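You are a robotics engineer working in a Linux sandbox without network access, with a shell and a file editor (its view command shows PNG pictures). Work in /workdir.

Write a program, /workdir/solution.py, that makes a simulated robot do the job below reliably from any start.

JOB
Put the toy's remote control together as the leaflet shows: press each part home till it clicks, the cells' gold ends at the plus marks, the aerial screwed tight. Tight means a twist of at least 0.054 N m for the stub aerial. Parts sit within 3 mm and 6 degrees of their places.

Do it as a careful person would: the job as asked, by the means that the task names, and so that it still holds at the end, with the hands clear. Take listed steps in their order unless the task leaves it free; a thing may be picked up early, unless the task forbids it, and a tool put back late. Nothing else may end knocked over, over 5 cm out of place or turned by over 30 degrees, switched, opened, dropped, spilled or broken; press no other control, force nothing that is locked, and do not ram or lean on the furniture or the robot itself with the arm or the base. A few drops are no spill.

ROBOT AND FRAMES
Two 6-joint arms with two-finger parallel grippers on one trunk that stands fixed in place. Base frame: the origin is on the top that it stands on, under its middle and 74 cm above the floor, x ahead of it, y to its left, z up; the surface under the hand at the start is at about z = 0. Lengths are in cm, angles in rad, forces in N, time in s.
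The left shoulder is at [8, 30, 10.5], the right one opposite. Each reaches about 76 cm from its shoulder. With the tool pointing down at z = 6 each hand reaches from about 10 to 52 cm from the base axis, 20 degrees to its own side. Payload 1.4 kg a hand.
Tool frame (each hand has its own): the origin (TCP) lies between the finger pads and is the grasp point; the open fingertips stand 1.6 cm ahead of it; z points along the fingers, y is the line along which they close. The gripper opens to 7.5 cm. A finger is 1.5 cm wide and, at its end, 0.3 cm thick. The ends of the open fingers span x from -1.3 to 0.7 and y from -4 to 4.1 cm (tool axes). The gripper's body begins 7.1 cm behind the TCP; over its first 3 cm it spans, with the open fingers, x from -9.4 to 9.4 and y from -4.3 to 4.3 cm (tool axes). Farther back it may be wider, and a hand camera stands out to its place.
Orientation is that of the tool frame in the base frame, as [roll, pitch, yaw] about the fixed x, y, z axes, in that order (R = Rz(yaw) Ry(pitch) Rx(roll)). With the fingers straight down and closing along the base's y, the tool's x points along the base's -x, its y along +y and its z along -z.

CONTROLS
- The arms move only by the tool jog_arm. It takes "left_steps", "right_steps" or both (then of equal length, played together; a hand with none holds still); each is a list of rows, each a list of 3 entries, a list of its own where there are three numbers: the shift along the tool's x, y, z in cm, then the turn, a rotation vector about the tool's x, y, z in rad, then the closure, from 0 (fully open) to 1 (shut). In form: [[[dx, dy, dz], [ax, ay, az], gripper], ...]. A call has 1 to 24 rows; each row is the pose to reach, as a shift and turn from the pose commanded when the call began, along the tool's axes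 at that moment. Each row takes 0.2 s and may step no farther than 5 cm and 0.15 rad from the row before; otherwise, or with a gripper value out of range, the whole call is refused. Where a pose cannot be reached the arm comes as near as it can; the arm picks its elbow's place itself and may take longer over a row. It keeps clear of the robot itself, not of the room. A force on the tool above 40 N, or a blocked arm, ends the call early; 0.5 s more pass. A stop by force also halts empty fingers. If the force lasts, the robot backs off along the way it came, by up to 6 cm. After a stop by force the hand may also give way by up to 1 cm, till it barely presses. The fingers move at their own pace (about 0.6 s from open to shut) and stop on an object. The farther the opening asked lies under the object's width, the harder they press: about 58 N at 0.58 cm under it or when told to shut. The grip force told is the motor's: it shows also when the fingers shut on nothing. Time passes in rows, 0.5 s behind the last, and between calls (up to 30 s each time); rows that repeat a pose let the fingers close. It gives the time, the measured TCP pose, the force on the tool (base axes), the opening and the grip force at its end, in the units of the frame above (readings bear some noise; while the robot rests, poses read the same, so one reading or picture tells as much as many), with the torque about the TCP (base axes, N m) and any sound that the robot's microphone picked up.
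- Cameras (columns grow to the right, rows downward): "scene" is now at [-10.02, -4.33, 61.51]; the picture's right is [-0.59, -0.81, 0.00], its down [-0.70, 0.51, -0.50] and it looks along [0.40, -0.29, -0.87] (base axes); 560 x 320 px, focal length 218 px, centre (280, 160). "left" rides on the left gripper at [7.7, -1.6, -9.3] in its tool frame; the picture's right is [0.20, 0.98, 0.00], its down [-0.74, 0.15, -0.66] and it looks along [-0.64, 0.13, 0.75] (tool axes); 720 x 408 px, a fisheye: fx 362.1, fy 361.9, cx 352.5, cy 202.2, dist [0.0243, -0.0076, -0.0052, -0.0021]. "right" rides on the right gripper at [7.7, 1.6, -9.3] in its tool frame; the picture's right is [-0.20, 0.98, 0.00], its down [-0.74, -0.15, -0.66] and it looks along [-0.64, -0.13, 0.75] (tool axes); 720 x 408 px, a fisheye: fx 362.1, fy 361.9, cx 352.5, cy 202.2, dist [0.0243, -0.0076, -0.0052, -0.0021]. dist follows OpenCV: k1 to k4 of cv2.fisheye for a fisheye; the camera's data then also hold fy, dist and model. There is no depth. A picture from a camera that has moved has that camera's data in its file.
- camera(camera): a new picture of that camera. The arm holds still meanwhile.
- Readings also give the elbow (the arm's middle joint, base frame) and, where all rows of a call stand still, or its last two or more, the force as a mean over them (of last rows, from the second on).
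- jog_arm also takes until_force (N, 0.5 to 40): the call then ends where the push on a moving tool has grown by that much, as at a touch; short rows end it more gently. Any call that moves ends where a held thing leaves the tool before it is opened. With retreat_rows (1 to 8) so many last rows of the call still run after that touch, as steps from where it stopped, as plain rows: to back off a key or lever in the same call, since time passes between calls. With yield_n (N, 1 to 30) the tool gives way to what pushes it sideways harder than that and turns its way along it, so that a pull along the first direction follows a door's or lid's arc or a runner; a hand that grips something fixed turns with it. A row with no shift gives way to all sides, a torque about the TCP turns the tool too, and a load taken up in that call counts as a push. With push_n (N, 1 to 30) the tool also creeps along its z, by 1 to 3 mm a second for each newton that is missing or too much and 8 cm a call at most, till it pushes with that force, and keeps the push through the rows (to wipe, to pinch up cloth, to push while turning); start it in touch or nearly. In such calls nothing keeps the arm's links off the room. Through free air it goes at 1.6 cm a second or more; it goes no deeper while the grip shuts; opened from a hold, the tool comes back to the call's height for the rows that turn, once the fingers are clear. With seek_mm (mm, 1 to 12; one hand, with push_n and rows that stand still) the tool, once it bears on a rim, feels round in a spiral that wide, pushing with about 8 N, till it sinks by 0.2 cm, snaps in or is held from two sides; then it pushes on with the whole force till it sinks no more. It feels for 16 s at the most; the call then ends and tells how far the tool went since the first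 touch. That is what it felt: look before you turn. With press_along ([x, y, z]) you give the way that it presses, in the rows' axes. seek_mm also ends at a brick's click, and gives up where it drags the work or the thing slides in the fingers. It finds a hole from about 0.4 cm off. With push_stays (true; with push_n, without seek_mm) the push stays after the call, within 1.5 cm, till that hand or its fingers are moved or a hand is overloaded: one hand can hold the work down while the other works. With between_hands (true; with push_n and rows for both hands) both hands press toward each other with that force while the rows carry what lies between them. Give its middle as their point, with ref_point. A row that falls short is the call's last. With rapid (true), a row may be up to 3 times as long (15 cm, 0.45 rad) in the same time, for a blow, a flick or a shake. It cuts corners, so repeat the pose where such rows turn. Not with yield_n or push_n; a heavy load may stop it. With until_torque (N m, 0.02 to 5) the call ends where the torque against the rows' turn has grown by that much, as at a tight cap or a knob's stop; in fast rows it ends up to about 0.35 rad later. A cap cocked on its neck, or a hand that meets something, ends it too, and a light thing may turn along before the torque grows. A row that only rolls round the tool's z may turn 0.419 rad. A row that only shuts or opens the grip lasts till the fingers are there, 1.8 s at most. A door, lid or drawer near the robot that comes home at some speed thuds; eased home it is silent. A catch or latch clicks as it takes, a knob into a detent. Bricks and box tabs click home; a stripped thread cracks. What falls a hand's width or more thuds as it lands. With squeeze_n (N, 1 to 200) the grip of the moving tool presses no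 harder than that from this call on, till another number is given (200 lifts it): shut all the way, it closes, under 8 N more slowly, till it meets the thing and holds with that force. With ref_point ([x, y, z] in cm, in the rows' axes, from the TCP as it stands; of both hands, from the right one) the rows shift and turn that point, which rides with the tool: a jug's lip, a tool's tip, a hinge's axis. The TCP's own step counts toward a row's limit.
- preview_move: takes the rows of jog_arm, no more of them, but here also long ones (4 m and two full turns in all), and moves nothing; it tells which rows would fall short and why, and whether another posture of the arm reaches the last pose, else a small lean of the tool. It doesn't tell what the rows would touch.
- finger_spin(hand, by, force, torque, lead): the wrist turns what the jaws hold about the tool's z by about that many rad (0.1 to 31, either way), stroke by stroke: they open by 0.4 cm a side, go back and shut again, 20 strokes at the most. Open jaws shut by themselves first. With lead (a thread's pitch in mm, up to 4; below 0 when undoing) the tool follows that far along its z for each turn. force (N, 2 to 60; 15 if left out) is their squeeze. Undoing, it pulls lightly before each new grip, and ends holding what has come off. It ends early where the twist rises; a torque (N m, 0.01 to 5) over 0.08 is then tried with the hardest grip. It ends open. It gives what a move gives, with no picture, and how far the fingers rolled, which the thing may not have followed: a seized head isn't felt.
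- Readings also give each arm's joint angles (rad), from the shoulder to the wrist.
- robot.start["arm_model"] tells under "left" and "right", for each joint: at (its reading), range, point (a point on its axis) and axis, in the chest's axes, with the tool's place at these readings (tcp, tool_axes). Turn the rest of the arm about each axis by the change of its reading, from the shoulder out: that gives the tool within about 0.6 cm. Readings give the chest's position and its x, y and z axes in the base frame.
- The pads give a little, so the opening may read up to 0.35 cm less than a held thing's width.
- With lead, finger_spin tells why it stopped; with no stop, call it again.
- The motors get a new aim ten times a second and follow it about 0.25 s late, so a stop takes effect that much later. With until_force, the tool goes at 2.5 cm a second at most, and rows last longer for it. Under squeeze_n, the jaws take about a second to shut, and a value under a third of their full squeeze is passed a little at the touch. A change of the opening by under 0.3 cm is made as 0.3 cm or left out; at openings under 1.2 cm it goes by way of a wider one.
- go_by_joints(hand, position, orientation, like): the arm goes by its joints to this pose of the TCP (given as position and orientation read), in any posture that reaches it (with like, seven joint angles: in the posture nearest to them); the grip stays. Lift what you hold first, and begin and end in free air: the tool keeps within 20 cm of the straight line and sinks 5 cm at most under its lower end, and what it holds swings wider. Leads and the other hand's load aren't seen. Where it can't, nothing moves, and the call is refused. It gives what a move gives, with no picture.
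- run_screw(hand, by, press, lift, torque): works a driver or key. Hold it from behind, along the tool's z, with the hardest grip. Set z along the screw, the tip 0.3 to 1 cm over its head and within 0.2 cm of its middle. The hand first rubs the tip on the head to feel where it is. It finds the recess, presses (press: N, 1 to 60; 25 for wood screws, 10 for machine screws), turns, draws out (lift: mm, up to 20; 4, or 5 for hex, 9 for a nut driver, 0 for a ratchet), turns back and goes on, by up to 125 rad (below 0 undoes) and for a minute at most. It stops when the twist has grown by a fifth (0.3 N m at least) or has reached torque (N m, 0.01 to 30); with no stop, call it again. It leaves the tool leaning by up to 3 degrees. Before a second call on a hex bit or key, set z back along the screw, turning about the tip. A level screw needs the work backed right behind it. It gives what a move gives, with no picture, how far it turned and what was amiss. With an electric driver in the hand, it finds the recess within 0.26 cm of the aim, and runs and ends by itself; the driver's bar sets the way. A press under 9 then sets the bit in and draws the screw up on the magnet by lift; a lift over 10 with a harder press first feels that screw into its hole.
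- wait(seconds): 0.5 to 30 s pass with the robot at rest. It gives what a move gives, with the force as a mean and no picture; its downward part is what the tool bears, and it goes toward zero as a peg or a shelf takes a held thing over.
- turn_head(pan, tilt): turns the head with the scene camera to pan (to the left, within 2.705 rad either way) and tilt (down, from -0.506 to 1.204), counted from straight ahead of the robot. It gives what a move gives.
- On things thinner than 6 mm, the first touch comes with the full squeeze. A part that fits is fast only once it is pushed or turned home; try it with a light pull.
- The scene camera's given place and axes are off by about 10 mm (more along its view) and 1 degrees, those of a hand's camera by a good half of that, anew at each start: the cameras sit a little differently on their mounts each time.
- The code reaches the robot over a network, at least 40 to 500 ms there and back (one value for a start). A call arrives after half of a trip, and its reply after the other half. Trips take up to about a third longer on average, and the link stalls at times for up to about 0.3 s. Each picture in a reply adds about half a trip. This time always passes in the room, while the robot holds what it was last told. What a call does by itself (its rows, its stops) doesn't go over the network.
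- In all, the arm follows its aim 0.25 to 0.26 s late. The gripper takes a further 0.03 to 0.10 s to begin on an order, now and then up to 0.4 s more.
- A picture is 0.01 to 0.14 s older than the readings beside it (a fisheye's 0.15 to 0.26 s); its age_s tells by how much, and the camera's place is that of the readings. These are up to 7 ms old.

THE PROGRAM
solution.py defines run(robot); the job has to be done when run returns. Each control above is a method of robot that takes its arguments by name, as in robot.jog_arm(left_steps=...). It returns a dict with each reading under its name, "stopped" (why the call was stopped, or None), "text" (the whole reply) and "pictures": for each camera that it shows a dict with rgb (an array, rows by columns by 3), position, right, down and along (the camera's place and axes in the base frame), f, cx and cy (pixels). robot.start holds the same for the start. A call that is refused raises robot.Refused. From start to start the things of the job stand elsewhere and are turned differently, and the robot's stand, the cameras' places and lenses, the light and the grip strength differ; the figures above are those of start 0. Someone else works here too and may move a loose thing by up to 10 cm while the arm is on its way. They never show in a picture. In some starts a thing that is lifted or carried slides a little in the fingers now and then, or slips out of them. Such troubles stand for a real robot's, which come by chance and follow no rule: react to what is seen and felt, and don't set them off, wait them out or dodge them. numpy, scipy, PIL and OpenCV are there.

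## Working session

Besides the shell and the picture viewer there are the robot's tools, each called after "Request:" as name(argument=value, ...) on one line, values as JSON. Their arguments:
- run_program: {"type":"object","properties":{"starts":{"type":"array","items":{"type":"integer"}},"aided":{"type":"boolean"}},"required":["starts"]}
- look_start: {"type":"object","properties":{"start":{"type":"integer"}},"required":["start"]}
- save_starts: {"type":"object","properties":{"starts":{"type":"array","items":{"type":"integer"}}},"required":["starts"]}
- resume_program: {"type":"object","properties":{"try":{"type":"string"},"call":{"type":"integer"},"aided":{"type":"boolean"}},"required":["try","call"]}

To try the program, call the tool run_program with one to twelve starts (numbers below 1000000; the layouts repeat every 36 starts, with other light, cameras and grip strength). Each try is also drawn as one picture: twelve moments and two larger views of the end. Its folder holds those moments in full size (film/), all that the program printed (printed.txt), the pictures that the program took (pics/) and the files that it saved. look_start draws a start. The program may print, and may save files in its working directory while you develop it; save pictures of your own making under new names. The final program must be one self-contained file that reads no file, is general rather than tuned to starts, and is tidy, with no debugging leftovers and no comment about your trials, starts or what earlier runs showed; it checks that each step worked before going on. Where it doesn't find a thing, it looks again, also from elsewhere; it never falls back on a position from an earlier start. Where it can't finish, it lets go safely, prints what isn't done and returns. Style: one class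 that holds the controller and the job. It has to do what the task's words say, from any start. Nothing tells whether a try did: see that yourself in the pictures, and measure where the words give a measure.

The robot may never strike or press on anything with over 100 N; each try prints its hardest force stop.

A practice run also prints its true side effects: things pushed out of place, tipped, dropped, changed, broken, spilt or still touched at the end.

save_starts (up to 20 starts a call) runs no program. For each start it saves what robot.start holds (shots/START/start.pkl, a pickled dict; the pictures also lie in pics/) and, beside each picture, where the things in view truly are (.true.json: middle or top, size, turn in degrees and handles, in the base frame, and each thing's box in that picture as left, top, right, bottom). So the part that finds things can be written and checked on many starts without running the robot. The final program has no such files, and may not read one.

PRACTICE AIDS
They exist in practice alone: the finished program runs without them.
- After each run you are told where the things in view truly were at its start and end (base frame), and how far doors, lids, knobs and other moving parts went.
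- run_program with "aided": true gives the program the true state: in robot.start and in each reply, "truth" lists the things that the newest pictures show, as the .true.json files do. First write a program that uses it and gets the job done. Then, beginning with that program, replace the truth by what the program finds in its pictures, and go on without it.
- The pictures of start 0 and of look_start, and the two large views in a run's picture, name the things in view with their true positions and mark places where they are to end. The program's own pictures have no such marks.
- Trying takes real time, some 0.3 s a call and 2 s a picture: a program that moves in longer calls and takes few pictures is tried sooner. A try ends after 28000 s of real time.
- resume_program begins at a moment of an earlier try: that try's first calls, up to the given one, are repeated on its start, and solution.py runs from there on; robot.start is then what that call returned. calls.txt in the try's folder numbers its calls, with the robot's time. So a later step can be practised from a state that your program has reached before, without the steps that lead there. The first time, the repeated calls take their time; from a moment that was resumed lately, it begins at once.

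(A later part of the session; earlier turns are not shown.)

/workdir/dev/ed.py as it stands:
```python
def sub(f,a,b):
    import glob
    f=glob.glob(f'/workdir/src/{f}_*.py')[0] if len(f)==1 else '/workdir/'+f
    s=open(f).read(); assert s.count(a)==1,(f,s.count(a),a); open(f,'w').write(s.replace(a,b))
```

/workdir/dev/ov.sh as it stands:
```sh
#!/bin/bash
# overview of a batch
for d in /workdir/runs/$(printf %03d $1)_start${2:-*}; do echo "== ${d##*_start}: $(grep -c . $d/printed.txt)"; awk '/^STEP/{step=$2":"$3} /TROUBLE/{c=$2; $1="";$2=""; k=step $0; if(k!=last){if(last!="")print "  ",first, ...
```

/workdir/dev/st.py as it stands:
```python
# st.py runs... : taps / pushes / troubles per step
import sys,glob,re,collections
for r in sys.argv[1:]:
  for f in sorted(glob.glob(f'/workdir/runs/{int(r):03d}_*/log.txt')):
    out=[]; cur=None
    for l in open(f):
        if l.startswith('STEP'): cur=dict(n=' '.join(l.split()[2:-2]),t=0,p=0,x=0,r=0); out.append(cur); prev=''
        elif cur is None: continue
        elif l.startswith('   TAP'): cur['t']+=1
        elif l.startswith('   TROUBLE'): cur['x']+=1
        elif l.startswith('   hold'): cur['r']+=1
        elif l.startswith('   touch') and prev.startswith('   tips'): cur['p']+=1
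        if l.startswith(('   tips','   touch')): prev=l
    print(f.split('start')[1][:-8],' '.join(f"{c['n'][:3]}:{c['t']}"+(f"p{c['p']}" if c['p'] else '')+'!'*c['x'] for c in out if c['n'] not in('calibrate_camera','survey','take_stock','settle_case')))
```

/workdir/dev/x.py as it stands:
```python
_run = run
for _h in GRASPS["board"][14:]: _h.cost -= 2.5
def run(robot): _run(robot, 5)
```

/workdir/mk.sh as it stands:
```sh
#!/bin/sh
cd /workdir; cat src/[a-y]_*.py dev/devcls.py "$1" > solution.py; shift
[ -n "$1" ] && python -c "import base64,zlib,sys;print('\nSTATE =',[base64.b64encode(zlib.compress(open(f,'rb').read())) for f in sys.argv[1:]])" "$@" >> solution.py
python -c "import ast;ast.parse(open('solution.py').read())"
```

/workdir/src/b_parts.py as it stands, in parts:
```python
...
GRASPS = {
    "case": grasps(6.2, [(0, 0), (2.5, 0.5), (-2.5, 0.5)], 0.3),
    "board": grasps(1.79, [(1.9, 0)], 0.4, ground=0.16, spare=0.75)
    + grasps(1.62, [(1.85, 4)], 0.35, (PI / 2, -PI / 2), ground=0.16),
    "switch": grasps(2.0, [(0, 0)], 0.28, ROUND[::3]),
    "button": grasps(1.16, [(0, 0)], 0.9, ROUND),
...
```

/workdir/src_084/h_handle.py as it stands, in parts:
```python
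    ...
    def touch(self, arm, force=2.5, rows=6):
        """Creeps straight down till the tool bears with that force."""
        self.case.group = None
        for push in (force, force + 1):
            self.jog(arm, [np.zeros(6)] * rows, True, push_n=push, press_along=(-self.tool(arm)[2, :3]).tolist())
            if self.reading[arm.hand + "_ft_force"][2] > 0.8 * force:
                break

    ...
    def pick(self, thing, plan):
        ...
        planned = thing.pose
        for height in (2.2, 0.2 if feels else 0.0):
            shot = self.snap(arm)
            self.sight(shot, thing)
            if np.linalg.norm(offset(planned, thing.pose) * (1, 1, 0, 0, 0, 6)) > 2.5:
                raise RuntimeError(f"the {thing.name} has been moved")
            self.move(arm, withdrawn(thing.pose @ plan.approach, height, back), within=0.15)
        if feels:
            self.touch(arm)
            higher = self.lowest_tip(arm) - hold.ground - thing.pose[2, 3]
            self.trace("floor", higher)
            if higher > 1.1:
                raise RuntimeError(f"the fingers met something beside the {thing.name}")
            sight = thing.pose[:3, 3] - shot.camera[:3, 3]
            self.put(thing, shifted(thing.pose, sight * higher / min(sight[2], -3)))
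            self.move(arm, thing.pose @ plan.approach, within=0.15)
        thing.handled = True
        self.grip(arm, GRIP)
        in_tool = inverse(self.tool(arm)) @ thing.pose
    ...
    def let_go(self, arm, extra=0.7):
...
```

View /workdir/pics/m.png

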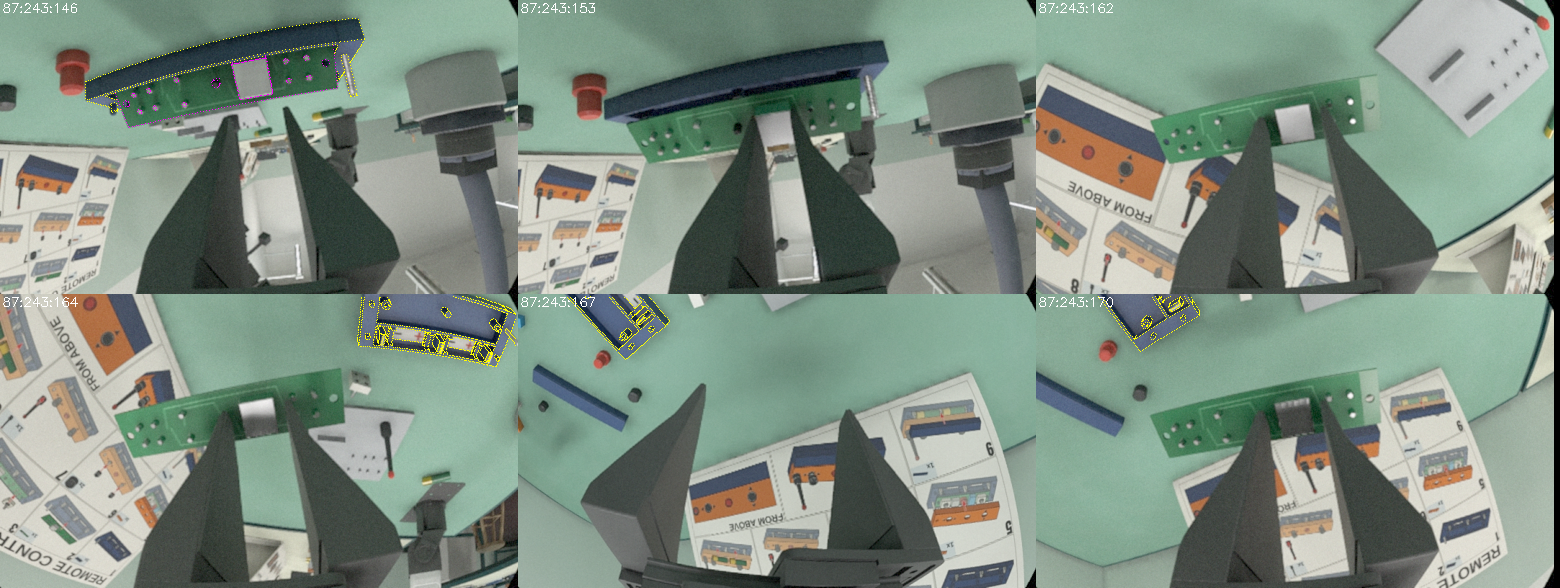

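```bash
cd /workdir && python - <<'E'
exec(open('dev/ed.py').read())
sub('h','''        self.touch(arm)
        self.let_go(arm, 1.2)
''','''        self.touch(arm)
        self.let_go(arm, min(1.2, GRASPS[part.name][0].spare))
''')
E
./mk.sh dev/x.py /tmp/s243.pkl
```

```text
(no output)
```

Request:
resume_program(try="084_start243", call=137, aided=true)

```text
start 243: the program ran to its end; ended at 375 s after 69 calls; force stops 0; side effects: none; picture: runs/088_start243/film.png
truly, at the start (base frame, cm): remote control case middle [14.6, -8.0, 1.7], turned -157.0 degrees; horn button middle [26.0, -13.7, 0.9], turned 99.0 degrees; battery cell middle [10.5, 17.9, 0.7], turned 33.0 degrees; battery cell middle [21.8, 30.2, 0.7], turned 51.0 degrees; circuit board middle [29.2, 12.7, 2.0], turned -91.0 degrees; radio module middle [13.5, -20.3, 0.5], turned 125.0 degrees; face cover middle [15.8, -45.3, 0.7], turned -133.0 degrees; lever knob middle [31.6, -14.2, 0.6], turned 55.0 degrees; lever knob middle [23.6, -29.7, 0.6], turned -165.0 degrees; stub aerial middle [22.8, 6.1, 4.2], turned -91.0 degrees; battery cover middle [26.9, -22.0, 0.6], turned -159.0 degrees; parts rest middle [26.0, 11.8, 0.8], turned -91.0 degrees; remote control leaflet middle [56.1, -0.4, 13.3], turned -90.0 degrees; core pin holder middle [26.0, 66.5, 1.0], turned -90.0 degrees
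truly, at the end (base frame, cm): remote control case middle [20.2, -7.9, 1.7], turned -179.0 degrees; horn button middle [26.0, -13.7, 0.9], turned 99.0 degrees; battery cell middle [10.5, 17.9, 0.7], turned 33.0 degrees; battery cell middle [21.8, 30.2, 0.7], turned 51.0 degrees; circuit board middle [20.3, -9.1, 1.7], turned -179.0 degrees; lever switch middle [27.3, 0.4, 1.0], turned 164.0 degrees; lever switch middle [18.9, -34.6, 1.0], turned -163.0 degrees; radio module middle [13.5, -20.3, 0.5], turned 125.0 degrees; face cover middle [15.8, -45.3, 0.7], turned -133.0 degrees; lever knob middle [31.6, -14.2, 0.6], turned 55.0 degrees; lever knob middle [23.6, -29.7, 0.6], turned -165.0 degrees; stub aerial middle [22.8, 6.1, 4.2], turned -91.0 degrees; battery cover middle [26.9, -22.0, 0.6], turned -159.0 degrees; parts rest middle [26.0, 11.8, 0.8], turned -91.0 degrees; remote control leaflet middle [56.1, -0.4, 13.3], turned -90.0 degrees
```

```bash
cd /workdir && cut -c1-170 runs/088_start243/log.txt | head -20; tail -3 runs/088_start243/log.txt
```

```text
STEP 5 board CHECKPOINT 137
 loc 139 r board None 0.9s
 loc 141 r case q0.72 s0.69 n447 [20.49, -8.1, -0.02, 0.58, -0.21, -179.84] e0.3 0.2s
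 loc 141 r board q0.77 s0.62 n359 [20.44, -9.6, 1.59, -56.52, -0.53, -179.57] e0.4 3.9s
   plan c141 ('board', 'right', (3.473967807146016), (0.0), ([38.,  0.]))
 loc 144 r case q0.73 s0.79 n251 [20.39, -7.87, 0.08, -0.32, -0.06, 179.78] e0.1 0.2s
 loc 144 r board q0.89 s0.73 n501 [20.37, -9.46, 1.6, -57.89, -0.57, -179.68] e0.2 0.2s
 loc 149 r case q0.82 s0.72 n304 [20.32, -7.72, 0.08, -0.43, -0.24, -179.96] e0.1 0.2s
 loc 149 r board q0.89 s0.66 n491 [20.29, -9.28, 1.55, -58.38, -0.46, -179.67] e0.0 0.2s
   grip c153 1.48 56.1 [0.1, 0.3, 1.7]
   hold c153 [0.05, 0.03, 0.02] [-0.0, -0.2, 0.1]
   pull c156 ((1.2), [(0.14), (0.84)])
   sticks False [([0.0, 2.0, 2.9], [1.5, 4.4], 0, 49)]
   touch c162 -17.67 -7.8 0.15 0.68 0.14 30.21 F 0.0 1.4 3.2 o 1.48
 loc 167 r board q0.95 s0.65 n435 [38.07, -0.2, -0.01, -0.23, -0.16, -149.88] e0.3 0.2s
   plan c167 ('board', 'left', (0.07617865138469893), (0.0), None)
 loc 172 l board q0.93 s0.65 n447 [38.16, -0.14, -0.03, -0.11, -0.68, -150.01] e0.2 0.2s
 loc 174 l board q0.88 s0.56 n442 [38.21, 0.06, -0.01, 0.07, -0.48, -149.65] e0.0 0.2s
   touch c177 -16.21 -6.75 0.13 179.32 0.53 -149.75 F 0.4 -0.9 3.2 o 2.49
   floor c177 0.022137854373225047
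 loc 205 l case q0.94 s0.69 n1472 [20.2, -8.21, 0.23, 0.3, -0.31, -179.11] e0.3 0.2s
DONE board calls 68 cpu 11 t 372 [([-0.08, 1.2, 1.7], [1.2, 2.3], 0, 0)]
END 206
```

```bash
cd /workdir && ./mk.sh dev/none.py && awk 'length>120' src/*.py | grep -v trace
```

```text
(no output)
```

Request:
run_program(starts=[264,265,266,267,268,269,270,271,272,273,274,275], aided=true)

```text
start 264: the program ran to its end; ended at 1864 s after 1112 calls; force stops 0; side effects: none; picture: runs/089_start264/film.png
truly, at the start (base frame, cm): remote control case middle [23.0, -2.8, 1.7], turned -150.0 degrees; horn button middle [38.4, -11.6, 0.9], turned 100.0 degrees; battery cell middle [8.7, 12.2, 0.7], turned 145.0 degrees; battery cell middle [27.4, 25.7, 1.0], turned 61.0 degrees; circuit board middle [30.3, 15.9, 2.0], turned -102.0 degrees; lever switch middle [11.9, -19.2, 1.0], turned 55.0 degrees; lever switch middle [29.4, -18.6, 1.0], turned 54.0 degrees; radio module middle [31.9, -12.9, 0.5], turned 41.0 degrees; face cover middle [24.4, -46.4, 0.7], turned 172.0 degrees; lever knob middle [38.5, -40.1, 0.6], turned 156.0 degrees; lever knob middle [16.0, -15.0, 0.6], turned 99.0 degrees; stub aerial middle [22.8, 10.5, 4.2], turned -102.0 degrees; battery cover middle [28.6, -32.3, 0.6], turned 57.0 degrees; parts rest middle [27.0, 15.6, 0.8], turned -102.0 degrees; remote control leaflet middle [54.8, -9.2, 13.3], turned -88.0 degrees; core pin holder middle [26.0, 66.5, 1.0], turned -90.0 degrees
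truly, at the end (base frame, cm): remote control case middle [47.5, 14.6, 1.7], turned -176.0 degrees; horn button middle [47.6, 13.4, 2.2], turned -28.0 degrees; battery cell middle [44.6, 16.3, 1.3], turned -175.0 degrees; battery cell middle [50.2, 16.7, 1.8], turned -177.0 degrees; lever switch middle [43.5, 13.2, 2.7], turned -177.0 degrees; lever switch middle [51.7, 13.7, 2.7], turned 4.0 degrees; face cover middle [47.6, 13.4, 2.0], turned -176.0 degrees; lever knob middle [51.7, 13.7, 4.1], turned 2.0 degrees; lever knob middle [43.5, 13.2, 3.9], turned -116.0 degrees; stub aerial middle [40.8, 13.0, 6.3], turned -85.0 degrees; battery cover middle [28.6, -32.3, 0.6], turned 57.0 degrees; parts rest middle [26.9, 15.6, 0.8], turned -102.0 degrees; remote control leaflet middle [54.8, -9.3, 13.3], turned -87.0 degrees
A part has come loose and does not click home again.
ENOUGH

start 265: the program ran to its end; ended at 1552 s after 840 calls; force stops 0; side effects: none; picture: runs/089_start265/film.png
truly, at the start (base frame, cm): remote control case middle [32.2, 17.7, 1.7], turned -52.0 degrees; battery cell middle [16.1, 47.7, 0.7], turned -162.0 degrees; battery cell middle [29.9, 40.5, 1.3], turned -31.0 degrees; circuit board middle [36.3, 42.4, 2.0], turned -98.0 degrees; lever switch middle [18.4, -26.9, 1.0], turned 94.0 degrees; lever switch middle [12.2, 3.6, 1.0], turned -68.0 degrees; radio module middle [32.1, -20.7, 0.5], turned 26.0 degrees; face cover middle [27.4, -1.1, 0.7], turned 3.0 degrees; lever knob middle [43.9, -2.8, 0.6], turned 143.0 degrees; lever knob middle [38.8, 5.7, 0.6], turned 92.0 degrees; stub aerial middle [29.2, 36.5, 4.2], turned -98.0 degrees; battery cover middle [10.7, 14.5, 0.6], turned 156.0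 degrees; parts rest middle [33.0, 41.8, 0.8], turned -98.0 degrees; remote control leaflet middle [59.7, 27.1, 13.3], turned -90.0 degrees
truly, at the end (base frame, cm): remote control case middle [28.5, 12.8, 1.7], turned -38.0 degrees; horn button middle [29.2, 13.7, 2.2], turned 51.0 degrees; battery cell middle [29.6, 9.6, 1.9], turned -39.0 degrees; lever switch middle [26.0, 16.2, 2.7], turned -129.0 degrees; lever switch middle [32.5, 11.2, 2.7], turned 141.0 degrees; face cover middle [29.3, 13.7, 1.9], turned -38.0 degrees; lever knob middle [26.0, 16.2, 3.9], turned 65.0 degrees; lever knob middle [32.5, 11.2, 3.9], turned 35.0 degrees; stub aerial middle [34.6, 9.6, 6.3], turned 15.0 degrees; battery cover middle [10.7, 14.5, 0.6], turned 156.0 degrees; parts rest middle [33.0, 41.8, 0.8], turned -98.0 degrees; remote control leaflet middle [59.7, 27.1, 13.3], turned -90.0 degrees
ENOUGH

start 266: the program ran to its end; ended at 1420 s after 945 calls; force stops 0; side effects: none; picture: runs/089_start266/film.png
truly, at the start (base frame, cm): remote control case middle [21.6, 3.9, 1.7], turned -4.0 degrees; horn button middle [21.4, -23.1, 0.9], turned 5.0 degrees; battery cell middle [11.7, 21.7, 0.7], turned -105.0 degrees; battery cell middle [35.8, 19.4, 1.3], turned 95.0 degrees; circuit board middle [42.9, 12.8, 2.0], turned -90.0 degrees; lever switch middle [22.9, -8.6, 1.0], turned -29.0 degrees; lever switch middle [39.2, -17.7, 1.0], turned -84.0 degrees; radio module middle [44.0, -7.5, 0.5], turned 54.0 degrees; face cover middle [26.0, -36.4, 0.7], turned -25.0 degrees; lever knob middle [14.8, -12.6, 0.6], turned -140.0 degrees; stub aerial middle [36.6, 6.0, 4.2], turned -90.0 degrees; battery cover middle [32.8, -11.5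, 0.6], turned 88.0 degrees; parts rest middle [39.7, 11.8, 0.8], turned -90.0 degrees; remote control leaflet middle [59.7, 2.3, 13.3], turned -90.0 degrees
truly, at the end (base frame, cm): remote control case middle [22.1, 5.5, 1.7], turned -16.0 degrees; horn button middle [22.4, 6.6, 2.2], turned 40.0 degrees; battery cell middle [18.8, 4.5, 1.4], turned -16.0 degrees; lever switch middle [26.3, 5.5, 2.7], turned -16.0 degrees; lever switch middle [18.4, 7.8, 2.7], turned -16.0 degrees; face cover middle [22.4, 6.7, 1.9], turned -16.0 degrees; lever knob middle [26.3, 5.5, 3.9], turned -69.0 degrees; lever knob middle [18.4, 7.8, 3.9], turned 121.0 degrees; stub aerial middle [28.9, 4.8, 6.3], turned -102.0 degrees; battery cover middle [21.5, 3.7, 1.8], turned 164.0 degrees; parts rest middle [39.6, 11.8, 0.8], turned -91.0 degrees; remote control leaflet middle [59.7, 2.3, 13.3], turned -90.0 degrees

start 267: the program ran to its end; ended at 1710 s after 1194 calls; force stops 0; side effects: none; picture: runs/089_start267/film.png
truly, at the start (base frame, cm): remote control case middle [4.9, -13.8, 1.7], turned -26.0 degrees; horn button middle [23.6, -31.4, 0.9], turned 20.0 degrees; battery cell middle [37.4, -1.2, 0.7], turned 91.0 degrees; battery cell middle [23.1, 22.2, 1.3], turned -119.0 degrees; circuit board middle [25.9, 18.4, 2.0], turned -119.0 degrees; lever switch middle [37.4, -36.0, 1.0], turned -175.0 degrees; lever switch middle [22.3, -8.8, 1.0], turned 154.0 degrees; face cover middle [32.4, -21.4, 0.7], turned 103.0 degrees; lever knob middle [28.0, -39.6, 0.6], turned 116.0 degrees; lever knob middle [41.7, -39.2, 0.6], turned 37.0 degrees; stub aerial middle [17.2, 15.4, 4.2], turned -119.0 degrees; battery cover middle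 [42.6, -15.0, 0.6], turned -98.0 degrees; parts rest middle [22.7, 19.1, 0.8], turned -119.0 degrees; remote control leaflet middle [56.5, -11.7, 13.3], turned -92.0 degrees; core pin holder middle [26.0, 66.5, 1.0], turned -90.0 degrees
truly, at the end (base frame, cm): remote control case middle [21.3, 2.1, 1.7], turned -36.0 degrees; horn button middle [22.0, 3.1, 2.2], turned -38.0 degrees; battery cell middle [22.4, -1.1, 1.4], turned -37.0 degrees; battery cell middle [17.9, 2.3, 1.3], turned -37.0 degrees; lever switch middle [18.7, 5.5, 2.7], turned 54.0 degrees; face cover middle [22.0, 3.1, 1.9], turned -36.0 degrees; lever knob middle [25.3, 0.6, 3.9], turned 80.0 degrees; lever knob middle [18.7, 5.5, 3.9], turned -66.0 degrees; stub aerial middle [27.5, -0.9, 6.3], turned -123.0 degrees; battery cover middle [20.1, 0.6, 1.8], turned -36.0 degrees; parts rest middle [22.7, 19.0, 0.8], turned -119.0 degrees; remote control leaflet middle [56.5, -11.7, 13.3], turned -92.0 degrees; core pin holder middle [26.0, 66.5, 1.0], turned -90.0 degrees

start 268: the program ran to its end; ended at 2090 s after 1473 calls; force stops 0; side effects: none; picture: runs/089_start268/film.png
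truly, at the start (base frame, cm): remote control case middle [13.6, 3.8, 1.7], turned 174.0 degrees; battery cell middle [47.8, 20.5, 0.7], turned 96.0 degrees; battery cell middle [42.2, 13.4, 0.7], turned -110.0 degrees; circuit board middle [32.7, 20.0, 2.0], turned -90.0 degrees; lever switch middle [34.1, -15.9, 1.0], turned 13.0 degrees; lever switch middle [41.2, -15.3, 1.0], turned 111.0 degrees; radio module middle [25.6, -2.3, 0.5], turned 144.0 degrees; face cover middle [28.5, -25.5, 0.7], turned 89.0 degrees; lever knob middle [45.1, 4.6, 0.6], turned -67.0 degrees; lever knob middle [34.8, -23.4, 0.6], turned -143.0 degrees; stub aerial middle [26.5, 13.2, 4.2], turned -90.0 degrees; battery cover middle [36.1, -8.5, 0.6], turned -16.0 degrees; parts rest middle [29.5, 19.0, 0.8], turned -90.0 degrees; remote control leaflet middle [59.0, -5.6, 13.3], turned -87.0 degrees; core pin holder middle [31.0, 71.5, 1.0], turned -90.0 degrees
truly, at the end (base frame, cm): remote control case middle [20.5, -12.6, 1.7], turned -121.0 degrees; horn button middle [21.5, -13.3, 2.2], turned -136.0 degrees; battery cell middle [20.3, -9.3, 1.4], turned -119.0 degrees; battery cell middle [17.4, -14.1, 1.4], turned -122.0 degrees; lever switch middle [19.4, -16.8, 2.7], turned 60.0 degrees; lever switch middle [23.6, -9.7, 2.7], turned -32.0 degrees; face cover middle [21.5, -13.3, 1.9], turned -121.0 degrees; lever knob middle [23.6, -9.7, 3.9], turned 44.0 degrees; lever knob middle [19.4, -16.8, 3.9], turned 156.0 degrees; stub aerial middle [18.1, -19.1, 6.3], turned -171.0 degrees; battery cover middle [18.9, -11.7, 1.8], turned 59.0 degrees; parts rest middle [29.5, 19.0, 0.8], turned -90.0 degrees; remote control leaflet middle [59.0, -5.6, 13.3], turned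 -87.0 degrees

start 269: the program ran to its end; ended at 1739 s after 999 calls; force stops 0; side effects: none; picture: runs/089_start269/film.png
truly, at the start (base frame, cm): remote control case middle [24.6, 6.8, 1.7], turned 153.0 degrees; horn button middle [18.9, -6.3, 0.9], turned 147.0 degrees; battery cell middle [20.3, 21.2, 0.7], turned 61.0 degrees; battery cell middle [23.6, 29.2, 0.7], turned -92.0 degrees; circuit board middle [38.9, 23.8, 2.0], turned -124.0 degrees; lever switch middle [9.4, 0.9, 1.0], turned -127.0 degrees; lever switch middle [37.4, -7.8, 1.0], turned -53.0 degrees; radio module middle [-3.0, -18.6, 0.5], turned -91.0 degrees; face cover middle [22.9, -26.4, 0.7], turned -139.0 degrees; lever knob middle [41.9, 0.0, 0.6], turned 156.0 degrees; lever knob middle [32.2, -6.0, 0.6], turned 45.0 degrees; stub aerial middle [30.0, 21.6, 4.2], turned -124.0 degrees; battery cover middle [6.7, -12.5, 0.6], turned 136.0 degrees; parts rest middle [35.7, 24.7, 0.8], turned -124.0 degrees; remote control leaflet middle [56.9, 6.2, 13.3], turned -89.0 degrees
truly, at the end (base frame, cm): remote control case middle [20.9, 2.5, 1.7], turned 101.0 degrees; horn button middle [19.8, 2.3, 2.2], turned -156.0 degrees; lever switch middle [19.0, 6.3, 2.7], turned 101.0 degrees; lever switch middle [20.6, -1.8, 2.7], turned 101.0 degrees; face cover middle [19.8, 2.2, 1.9], turned 101.0 degrees; lever knob middle [20.6, -1.8, 3.9], turned -81.0 degrees; lever knob middle [19.0, 6.3, 3.9], turned 153.0 degrees; stub aerial middle [18.4, 8.9, 6.3], turned 55.0 degrees; battery cover middle [22.8, 2.9, 1.8], turned 101.0 degrees; parts rest middle [35.7, 24.7, 0.8], turned -124.0 degrees; remote control leaflet middle [56.9, 6.2,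 13.3], turned -89.0 degrees

start 270: the program ran to its end; ended at 1527 s after 940 calls; force stops 0; side effects: none; picture: runs/089_start270/film.png
truly, at the start (base frame, cm): remote control case middle [33.5, -24.6, 1.7], turned 157.0 degrees; battery cell middle [43.2, 7.7, 0.7], turned -108.0 degrees; battery cell middle [46.7, -3.3, 0.7], turned 102.0 degrees; circuit board middle [21.5, 14.7, 2.0], turned -69.0 degrees; lever switch middle [13.8, -13.8, 1.0], turned -92.0 degrees; lever switch middle [30.2, -54.6, 1.0], turned -8.0 degrees; radio module middle [14.7, -49.3, 0.5], turned -92.0 degrees; face cover middle [29.2, -39.2, 0.7], turned -125.0 degrees; lever knob middle [30.1, -8.4, 0.6], turned 108.0 degrees; lever knob middle [29.7, -49.7, 0.6], turned 33.0 degrees; stub aerial middle [18.1, 6.1, 4.2], turned -69.0 degrees; battery cover middle [39.4, -8.2, 0.6], turned -88.0 degrees; remote control leaflet middle [59.4, -10.2, 13.3], turned -90.0 degrees; parts rest middle [18.9, 12.6, 0.8], turned -69.0 degrees; core pin holder middle [31.0, 61.5, 1.0], turned -90.0 degrees
truly, at the end (base frame, cm): remote control case middle [18.2, -8.2, 1.7], turned -42.0 degrees; horn button middle [19.0, -7.3, 2.2], turned 39.0 degrees; battery cell middle [14.9, -7.7, 1.4], turned -42.0 degrees; lever switch middle [16.0, -4.5, 2.7], turned -41.0 degrees; face cover middle [19.0, -7.3, 1.9], turned -42.0 degrees; lever knob middle [22.0, -10.1, 3.9], turned 177.0 degrees; lever knob middle [16.0, -4.5, 3.9], turned 27.0 degrees; stub aerial middle [24.0, -11.9, 6.3], turned 1.0 degrees; battery cover middle [16.9, -9.6, 1.8], turned -42.0 degrees; parts rest middle [18.9, 12.7, 0.8], turned -69.0 degrees; core pin holder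 middle [31.0, 61.5, 1.0], turned -90.0 degrees; remote control leaflet middle [59.4, -10.2, 13.3], turned -90.0 degrees

start 271: the program ran to its end; ended at 1778 s after 1160 calls; force stops 0; side effects: none; picture: runs/089_start271/film.png
truly, at the start (base frame, cm): remote control case middle [20.8, 2.4, 1.7], turned 171.0 degrees; horn button middle [15.6, -13.5, 0.9], turned -94.0 degrees; battery cell middle [21.8, 11.5, 0.7], turned -135.0 degrees; battery cell middle [28.4, 37.2, 0.7], turned -130.0 degrees; circuit board middle [41.9, 26.8, 2.0], turned -83.0 degrees; lever switch middle [14.9, -23.3, 1.0], turned -101.0 degrees; lever switch middle [23.8, -17.5, 1.0], turned -100.0 degrees; radio module middle [18.9, -18.0, 0.5], turned 83.0 degrees; face cover middle [33.8, -22.7, 0.7], turned -46.0 degrees; lever knob middle [26.6, -13.3, 0.6], turned 165.0 degrees; lever knob middle [50.2, -25.1, 0.6], turned 90.0 degrees; stub aerial middle [36.6, 19.3, 4.2], turned -83.0 degrees; battery cover middle [38.8, 0.4, 0.6], turned -144.0 degrees; parts rest middle [38.9, 25.4, 0.8], turned -83.0 degrees; remote control leaflet middle [60.3, 3.7, 13.3], turned -91.0 degrees
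truly, at the end (base frame, cm): remote control case middle [21.2, 1.8, 1.7], turned 165.0 degrees; horn button middle [20.9, 0.7, 2.2], turned 57.0 degrees; lever switch middle [24.9, -0.3, 2.7], turned 164.0 degrees; lever switch middle [16.9, 1.8, 2.7], turned -105.0 degrees; face cover middle [20.9, 0.7, 1.9], turned 165.0 degrees; lever knob middle [16.9, 1.8, 3.9], turned 40.0 degrees; lever knob middle [24.9, -0.3, 3.9], turned 158.0 degrees; stub aerial middle [14.3, 2.5, 6.3], turned 113.0 degrees; battery cover middle [21.7, 3.7, 1.8], turned -15.0 degrees; parts rest middle [38.9, 25.4, 0.8], turned -83.0 degrees; remote control leaflet middle [60.3, 3.7, 13.3], turned -91.0 degrees

start 272: the program ran to its end; ended at 1355 s after 912 calls; force stops 0; side effects: none; picture: runs/089_start272/film.png
truly, at the start (base frame, cm): remote control case middle [32.0, -0.2, 1.7], turned 175.0 degrees; battery cell middle [43.1, 8.2, 0.7], turned -176.0 degrees; battery cell middle [22.1, 13.4, 1.3], turned 172.0 degrees; circuit board middle [31.4, 16.5, 2.0], turned -95.0 degrees; lever switch middle [7.9, -0.6, 1.0], turned 70.0 degrees; lever switch middle [29.6, -29.9, 1.0], turned -178.0 degrees; radio module middle [14.7, -22.0, 0.5], turned -159.0 degrees; face cover middle [27.0, -23.8, 0.7], turned -175.0 degrees; lever knob middle [44.2, -1.8, 0.6], turned 52.0 degrees; lever knob middle [26.3, -40.7, 0.6], turned -124.0 degrees; stub aerial middle [24.6, 10.3, 4.2], turned -95.0 degrees; battery cover middle [15.5, -10.5, 0.6], turned 154.0 degrees; parts rest middle [28.1, 15.8, 0.8], turned -95.0 degrees; remote control leaflet middle [60.0, -16.5, 13.3], turned -93.0 degrees; core pin holder middle [31.0, 66.5, 1.0],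 turned -90.0 degrees
truly, at the end (base frame, cm): remote control case middle [21.6, 0.6, 1.7], turned -38.0 degrees; horn button middle [22.3, 1.5, 2.2], turned 19.0 degrees; battery cell middle [18.2, 0.8, 1.4], turned -38.0 degrees; battery cell middle [22.7, -2.6, 1.4], turned -40.0 degrees; lever switch middle [25.6, -1.0, 2.7], turned -38.0 degrees; lever switch middle [19.1, 4.0, 2.7], turned -37.0 degrees; face cover middle [22.3, 1.5, 1.9], turned -38.0 degrees; lever knob middle [25.6, -1.0, 3.9], turned 78.0 degrees; lever knob middle [19.1, 4.0, 3.9], turned 173.0 degrees; stub aerial middle [27.7, -2.6, 6.3], turned -127.0 degrees; battery cover middle [20.4, -0.9, 1.8], turned 142.0 degrees; parts rest middle [28.1, 15.8, 0.8], turned -94.0 degrees; core pin holder middle [31.0, 66.5, 1.0], turned -90.0 degrees; remote control leaflet middle [60.0, -16.5, 13.3], turned -93.0 degrees

start 273: the program ran to its end; ended at 1594 s after 1029 calls; force stops 0; side effects: none; picture: runs/089_start273/film.png
truly, at the start (base frame, cm): remote control case middle [19.9, -3.0, 1.7], turned 104.0 degrees; horn button middle [24.1, -41.9, 0.9], turned 22.0 degrees; battery cell middle [23.8, 32.0, 0.7], turned 5.0 degrees; battery cell middle [16.3, 16.6, 0.7], turned -86.0 degrees; circuit board middle [32.7, 20.0, 2.0], turned -90.0 degrees; lever switch middle [18.0, -19.3, 1.0], turned -115.0 degrees; lever switch middle [29.6, -9.3, 1.0], turned -160.0 degrees; radio module middle [25.8, -16.1, 0.5], turned 62.0 degrees; face cover middle [40.4, -31.8, 0.7], turned -4.0 degrees; lever knob middle [24.3, -31.2, 0.6], turned 77.0 degrees; stub aerial middle [26.5, 13.2, 4.2], turned -90.0 degrees; battery cover middle [41.7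, 2.2, 0.6], turned 75.0 degrees; parts rest middle [29.5, 19.0, 0.8], turned -90.0 degrees; remote control leaflet middle [60.8, -5.5, 13.3], turned -87.0 degrees; core pin holder middle [31.0, 71.5, 1.0], turned -90.0 degrees
truly, at the end (base frame, cm): remote control case middle [21.9, 1.6, 1.7], turned -47.0 degrees; horn button middle [22.7, 2.4, 2.2], turned -35.0 degrees; lever switch middle [19.9, 5.4, 2.7], turned 43.0 degrees; lever switch middle [25.5, -0.6, 2.7], turned -47.0 degrees; face cover middle [22.7, 2.4, 1.9], turned -47.0 degrees; lever knob middle [25.5, -0.6, 3.9], turned -90.0 degrees; lever knob middle [19.9, 5.4, 3.9], turned 25.0 degrees; stub aerial middle [27.3, -2.6, 6.3], turned -107.0 degrees; battery cover middle [20.4, 0.3, 1.8], turned 133.0 degrees; parts rest middle [29.5, 19.0, 0.8], turned -90.0 degrees; remote control leaflet middle [60.8, -5.5, 13.3], turned -87.0 degrees

start 274: the program ran to its end; ended at 2651 s after 1400 calls; force stops 0; side effects: none; picture: runs/089_start274/film.png
truly, at the start (base frame, cm): remote control case middle [27.4, -18.0, 1.7], turned 78.0 degrees; horn button middle [26.4, -30.9, 0.9], turned 34.0 degrees; battery cell middle [21.1, 8.5, 1.0], turned -14.0 degrees; battery cell middle [10.3, 8.8, 0.7], turned 58.0 degrees; circuit board middle [32.7, 10.0, 2.0], turned -90.0 degrees; lever switch middle [21.2, -4.2, 1.0], turned -65.0 degrees; lever switch middle [47.1, -33.1, 1.0], turned 72.0 degrees; radio module middle [35.1, -28.0, 0.5], turned 2.0 degrees; face cover middle [40.9, -46.8, 0.7], turned 164.0 degrees; lever knob middle [39.2, -32.7, 0.6], turned 53.0 degrees; stub aerial middle [26.5, 3.2, 4.2], turned -90.0 degrees; battery cover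 middle [7.9, -8.8, 0.6], turned 170.0 degrees; parts rest middle [29.5, 9.0, 0.8], turned -90.0 degrees; remote control leaflet middle [53.8, -2.4, 13.3], turned -109.0 degrees; core pin holder middle [31.0, 61.5, 1.0], turned -90.0 degrees
truly, at the end (base frame, cm): remote control case middle [19.6, -4.6, 1.7], turned 151.0 degrees; horn button middle [19.0, -5.6, 2.2], turned -84.0 degrees; lever switch middle [15.4, -3.7, 2.7], turned 151.0 degrees; lever switch middle [22.6, -7.6, 2.7], turned -119.0 degrees; face cover middle [19.0, -5.7, 1.9], turned 151.0 degrees; lever knob middle [15.4, -3.6, 3.9], turned -173.0 degrees; lever knob middle [22.6, -7.6, 3.9], turned 137.0 degrees; stub aerial middle [13.0, -2.4, 6.3], turned 44.0 degrees; battery cover middle [20.5, -2.9, 1.8], turned 151.0 degrees; parts rest middle [29.5, 9.0, 0.8], turned -90.0 degrees; remote control leaflet middle [53.8, -2.4, 13.3], turned -109.0 degrees

start 275: the program ran to its end; ended at 1747 s after 1006 calls; force stops 0; side effects: none; picture: runs/089_start275/film.png
truly, at the start (base frame, cm): remote control case middle [16.7, -7.2, 1.7], turned -171.0 degrees; battery cell middle [33.5, 22.4, 0.7], turned -15.0 degrees; battery cell middle [11.4, 7.8, 0.7], turned -65.0 degrees; circuit board middle [34.1, 9.9, 2.0], turned -91.0 degrees; lever switch middle [10.2, -52.2, 1.0], turned -102.0 degrees; lever switch middle [24.4, -27.6, 1.0], turned -176.0 degrees; radio module middle [43.5, -40.2, 0.5], turned -30.0 degrees; face cover middle [34.1, -40.3, 0.7], turned -83.0 degrees; lever knob middle [42.7, -10.4, 0.6], turned 174.0 degrees; lever knob middle [15.2, -17.0, 0.6], turned 157.0 degrees; stub aerial middle [27.7, 3.3, 4.2], turned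 -91.0 degrees; battery cover middle [36.5, -22.2, 0.6], turned -56.0 degrees; remote control leaflet middle [61.7, -17.6, 13.3], turned -89.0 degrees; parts rest middle [30.9, 9.0, 0.8], turned -91.0 degrees; core pin holder middle [31.0, 61.5, 1.0], turned -90.0 degrees
truly, at the end (base frame, cm): remote control case middle [25.3, -4.8, 2.0], turned -85.0 degrees; horn button middle [26.4, -4.7, 2.6], turned -116.0 degrees; battery cell middle [23.1, -2.1, 1.8], turned -85.0 degrees; battery cell middle [23.7, -7.7, 1.6], turned -86.0 degrees; lever switch middle [26.1, -0.6, 3.3], turned 6.0 degrees; lever switch middle [26.8, -8.8, 2.9], turned -85.0 degrees; face cover middle [26.5, -4.7, 2.3], turned -84.0 degrees; lever knob middle [26.0, -0.7, 4.4], turned -36.0 degrees; lever knob middle [26.8, -8.8, 4.0], turned 101.0 degrees; stub aerial middle [27.1, -11.6, 6.3], turned 111.0 degrees; battery cover middle [23.4, -4.9, 2.2], turned 95.0 degrees; parts rest middle [31.0, 9.0, 0.8], turned -91.0 degrees; remote control leaflet middle [61.7, -17.6, 13.3], turned -89.0 degrees
```

```bash
cd /workdir && dev/ov.sh 89; python dev/st.py 89; cat runs/089_*/printed.txt
```

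```text
== 264: 2
   c775 14:cell  the case is not where it was x1
   c905 14:cell  no hand gets there x7
   c961 14:cell  the case is not where it was x1
   c965 14:cell  no hand gets there x2
   c990 14:cell  the case is not where it was x1
   c996 15:cell  no hand can take the case x5
   c1047 15:cell  the cell is not where it was x1
   c1109 15:cell  no hand gets there x2
== 265: 1
   c818 14:cell  no hand gets there x8
== 266: 0
== 267: 0
   c109 4:settle_case  no hand can take the case x5
== 268: 0
   c1223 13:aerial  a pose is out of reach x1
== 269: 0
== 270: 0
== 271: 0
   c298 9:module  the module has been moved x1
== 272: 0
== 273: 0
== 274: 0
   SLIP lying switch [17.66, 0.71, 3.49, 0.72, 0.32, -176.92] since grip 2.0
   LANDED [([17.8, 0.5, 1.0], [0.0, 2.0], -178.0, 90)]
   SLIP lying switch [13.53, 12.51, 6.45, -51.7, -17.76, -63.43] since grip 7.3
   LANDED [([13.7, 6.1, 1.0], [0.0, 2.0], 62.0, 90)]
   c217 7:switch  the lying switch has slipped out x2
   c1336 16:battery  the battery cover has not dropped onto its pins x1
== 275: 0
   c306 8:button  the button has been moved x1
264 boa:1 swi:4 swi:1 but:4 mod:1 fac:1 kno:1 kno:7 aer:2 cel:1p3!!!!!!!!!!!! cel:1!!!!!!!!
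265 boa:1 swi:1 swi:2 but:3 mod:1 fac:1 kno:3 kno:3 aer:2 cel:1!!!!!!!!
266 boa:1 swi:1 swi:1 but:2 mod:1 fac:1p1 kno:1 kno:4 aer:2 cel:1p1 cel:1p1 bat:2p1
267 boa:1 swi:3 swi:3 but:5 mod:2 fac:1p1 kno:1 kno:3 aer:2 cel:1p1 cel:1p1 bat:1p1
268 boa:7 swi:1 swi:2 but:2 mod:1 fac:1 kno:1 kno:1 aer:4! cel:1p1 cel:1p1 bat:4p1
269 boa:10 swi:1 swi:1 but:3 mod:8 fac:1 kno:3 kno:3 aer:3 cel:1p1 cel:1p1 bat:1p1
270 boa:1 swi:5 swi:1 but:2 mod:1 fac:1 kno:4 kno:1 aer:4 cel:1p1 cel:1p1 bat:2p1
271 boa:2 swi:1 swi:1 but:2 mod:1! fac:1p1 kno:4 kno:1 aer:3 cel:1p1 cel:1p1 bat:2p1
272 boa:1 swi:1p1 swi:1 but:2 mod:4 fac:1 kno:1 kno:3 aer:2 cel:1p1 cel:1p1 bat:1p1
273 boa:3 swi:3 swi:1 but:2 mod:3 fac:1 kno:9 kno:1 aer:2 cel:1p1 cel:1p1 bat:5p1
274 boa:1 swi:3 swi:1!! but:3 mod:1 fac:1 kno:1 kno:3 aer:2 cel:1p1 cel:1p1 bat:13p1!
275 boa:1 swi:1 swi:1 but:2! mod:6 fac:1 kno:3 kno:5 aer:11 cel:1p1 cel:1p1 bat:2p1
A part has come loose and does not click home again.
ENOUGH
ENOUGH
```

```bash
cd /workdir && awk '/^STEP 14/{f=1} f' runs/089_start265/log.txt | cut -c1-175 | grep -v "^ held" | head -45; grep "station" runs/089_start26[45]/log.txt | cut -c1-170
```

```text
STEP 14 cell CHECKPOINT 760
 loc 762 l cell q0.76 s0.62 n104 [30.3, 41.55, 0.54, 0.05, 0.22, -31.54] e0.9 0.2s
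   plan c762 ('cell', 'left', (0.17754430313633235), (0.0), ([24.,  0.]))
 loc 765 l cell q0.73 s0.76 n121 [30.09, 41.11, 0.7, 0.0, 1.7, -31.64] e0.4 0.2s
 loc 768 l cell q0.66 s0.77 n128 [30.14, 41.11, 0.83, 0.0, 1.71, -31.65] e0.4 0.2s
   touch c771 -14.33 24.83 0.94 179.35 -2.06 -177.64 F 0.8 -0.5 3.8 o 2.89
   floor c771 0.49469857380355275
   grip c775 1.29 52.9 [0.6, -0.1, 0.5]
   hold c775 [-0.08, 0.01, 0.05] [-0.2, 0.1, 0.0]
   touch c780 3.44 -12.73 0.78 -0.37 0.08 -116.31 F -0.8 -0.3 2.6 o 1.29
 loc 785 l cell q0.94 s0.57 n133 [24.26, -0.14, 0.32, 0.02, -0.29, -149.72] e0.4 0.2s
   plan c785 ('cell', 'right', (0.17754430313633235), (0.0), None)
 loc 789 r cell q0.70 s0.73 n119 [24.18, 0.14, 0.39, 0.08, -0.7, -150.06] e0.2 0.2s
 loc 794 r cell q0.65 s0.62 n120 [24.09, 0.15, 0.61, 0.01, -0.7, -149.05] e0.1 0.2s
   touch c797 3.37 -12.6 0.14 179.59 -0.44 -115.08 F 0.2 -0.7 2.2 o 2.92
   floor c797 0.38452070818958295
   grip c802 1.26 52.5 [-0.6, 0.5, -0.1]
   hold c802 [-0.05, -0.06, -0.1] [0.1, -0.0, 0.0]
 loc 806 r case q0.74 s0.51 n948 [28.49, 12.93, 0.48, 0.65, 0.42, -37.25] e0.0 0.3s
   miss c806 [0.01, -0.46, 0.28] [-0.8, 2.3, 3.7]
 loc 809 r case q0.73 s0.49 n986 [28.6, 12.83, 0.48, 0.7, 0.39, -37.38] e0.1 0.4s
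   miss c809 [-0.08, 0.09, -0.07] [0.1, -0.4, 0.4]
 loc 811 r case q0.68 s0.53 n952 [28.66, 12.8, 0.5, 0.52, 0.41, -37.57] e0.2 0.4s
   miss c811 [-0.08, -0.01, 0.16] [0.1, 0.1, 0.4]
   touch c813 2.75 -1.96 1.84 0.13 0.17 0.1 F 0.8 1.8 3.8 o 1.26
 loc 814 r case q0.67 s0.60 n938 [28.7, 12.74, 0.5, 0.6, 0.44, -37.71] e0.2 0.4s
   miss c814 [-0.05, -0.04, 0.51] [0.0, -2.0, 0.2]
   TAP c814 2.76 -1.94 1.87 0.03 -1.99 0.24 F 0.8 1.8 3.8 o 1.26
      truth [([2.84, -1.84, 1.9], [1.0, 2.7], -1, 4)]
 loc 818 r case q0.78 s0.54 n848 [28.59, 12.81, 0.49, 0.75, 0.46, -37.49] e0.1 0.3s
   TROUBLE c818 no hand gets there
      at hover:1965 < push_home:1979 < fasten:2378 < fit_part:2430
 loc 822 l case q0.78 s0.61 n891 [28.36, 12.87, 0.14, -0.31, 0.42, -37.66] e0.2 0.5s
   TROUBLE c822 no hand gets there
      at hover:1965 < push_home:1979 < fasten:2378 < fit_part:2430
 loc 825 l case q0.79 s0.58 n955 [28.38, 12.86, 0.08, -0.28, 0.37, -37.58] e0.1 0.3s
   TROUBLE c825 no hand gets there
      at hover:1965 < push_home:1979 < fasten:2378 < fit_part:2430
 loc 828 l case q0.78 s0.59 n960 [28.42, 12.87, 0.12, -0.33, 0.2, -37.46] e0.1 0.3s
   TROUBLE c828 no hand gets there
      at hover:1965 < push_home:1979 < fasten:2378 < fit_part:2430
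 loc 831 l case q0.79 s0.60 n949 [28.47, 12.88, 0.16, -0.29, 0.27, -37.39] e0.1 0.2s
   TROUBLE c831 no hand gets there
      at hover:1965 < push_home:1979 < fasten:2378 < fit_part:2430
 loc 834 l case q0.78 s0.59 n916 [28.43, 12.88, 0.08, -0.2, 0.4, -37.54] e0.1 0.2s
runs/089_start264/log.txt:   station c52 ((0.6), (0.08844523786124152), ([20., -2.]), (-0.5235987755982994))
runs/089_start264/log.txt:   station c996 ((8.29643590752729), (0.0), ([20., -2.]), (2.6179938779914944))
runs/089_start264/log.txt:   station c1001 ((9.244687233465886), (5.623903331416367e-15), ([20., -6.]), (-2.617993877991495))
runs/089_start264/log.txt:   station c1007 ((9.872851848506514), (1.1640909385113505e-14), ([20., -6.]), (-2.617993877991495))
runs/089_start264/log.txt:   station c1012 ((9.9), (1.8084969637818397e-14), ([20., -6.]), (-2.617993877991495))
runs/089_start264/log.txt:   station c1017 ((9.9), (2.408253342541494e-14), ([20., -6.]), (-2.617993877991495))
runs/089_start265/log.txt:   station c82 ((5.699999999999999), (1.7094202539252086), ([ 26., -12.]), (3.141592653589793))
```

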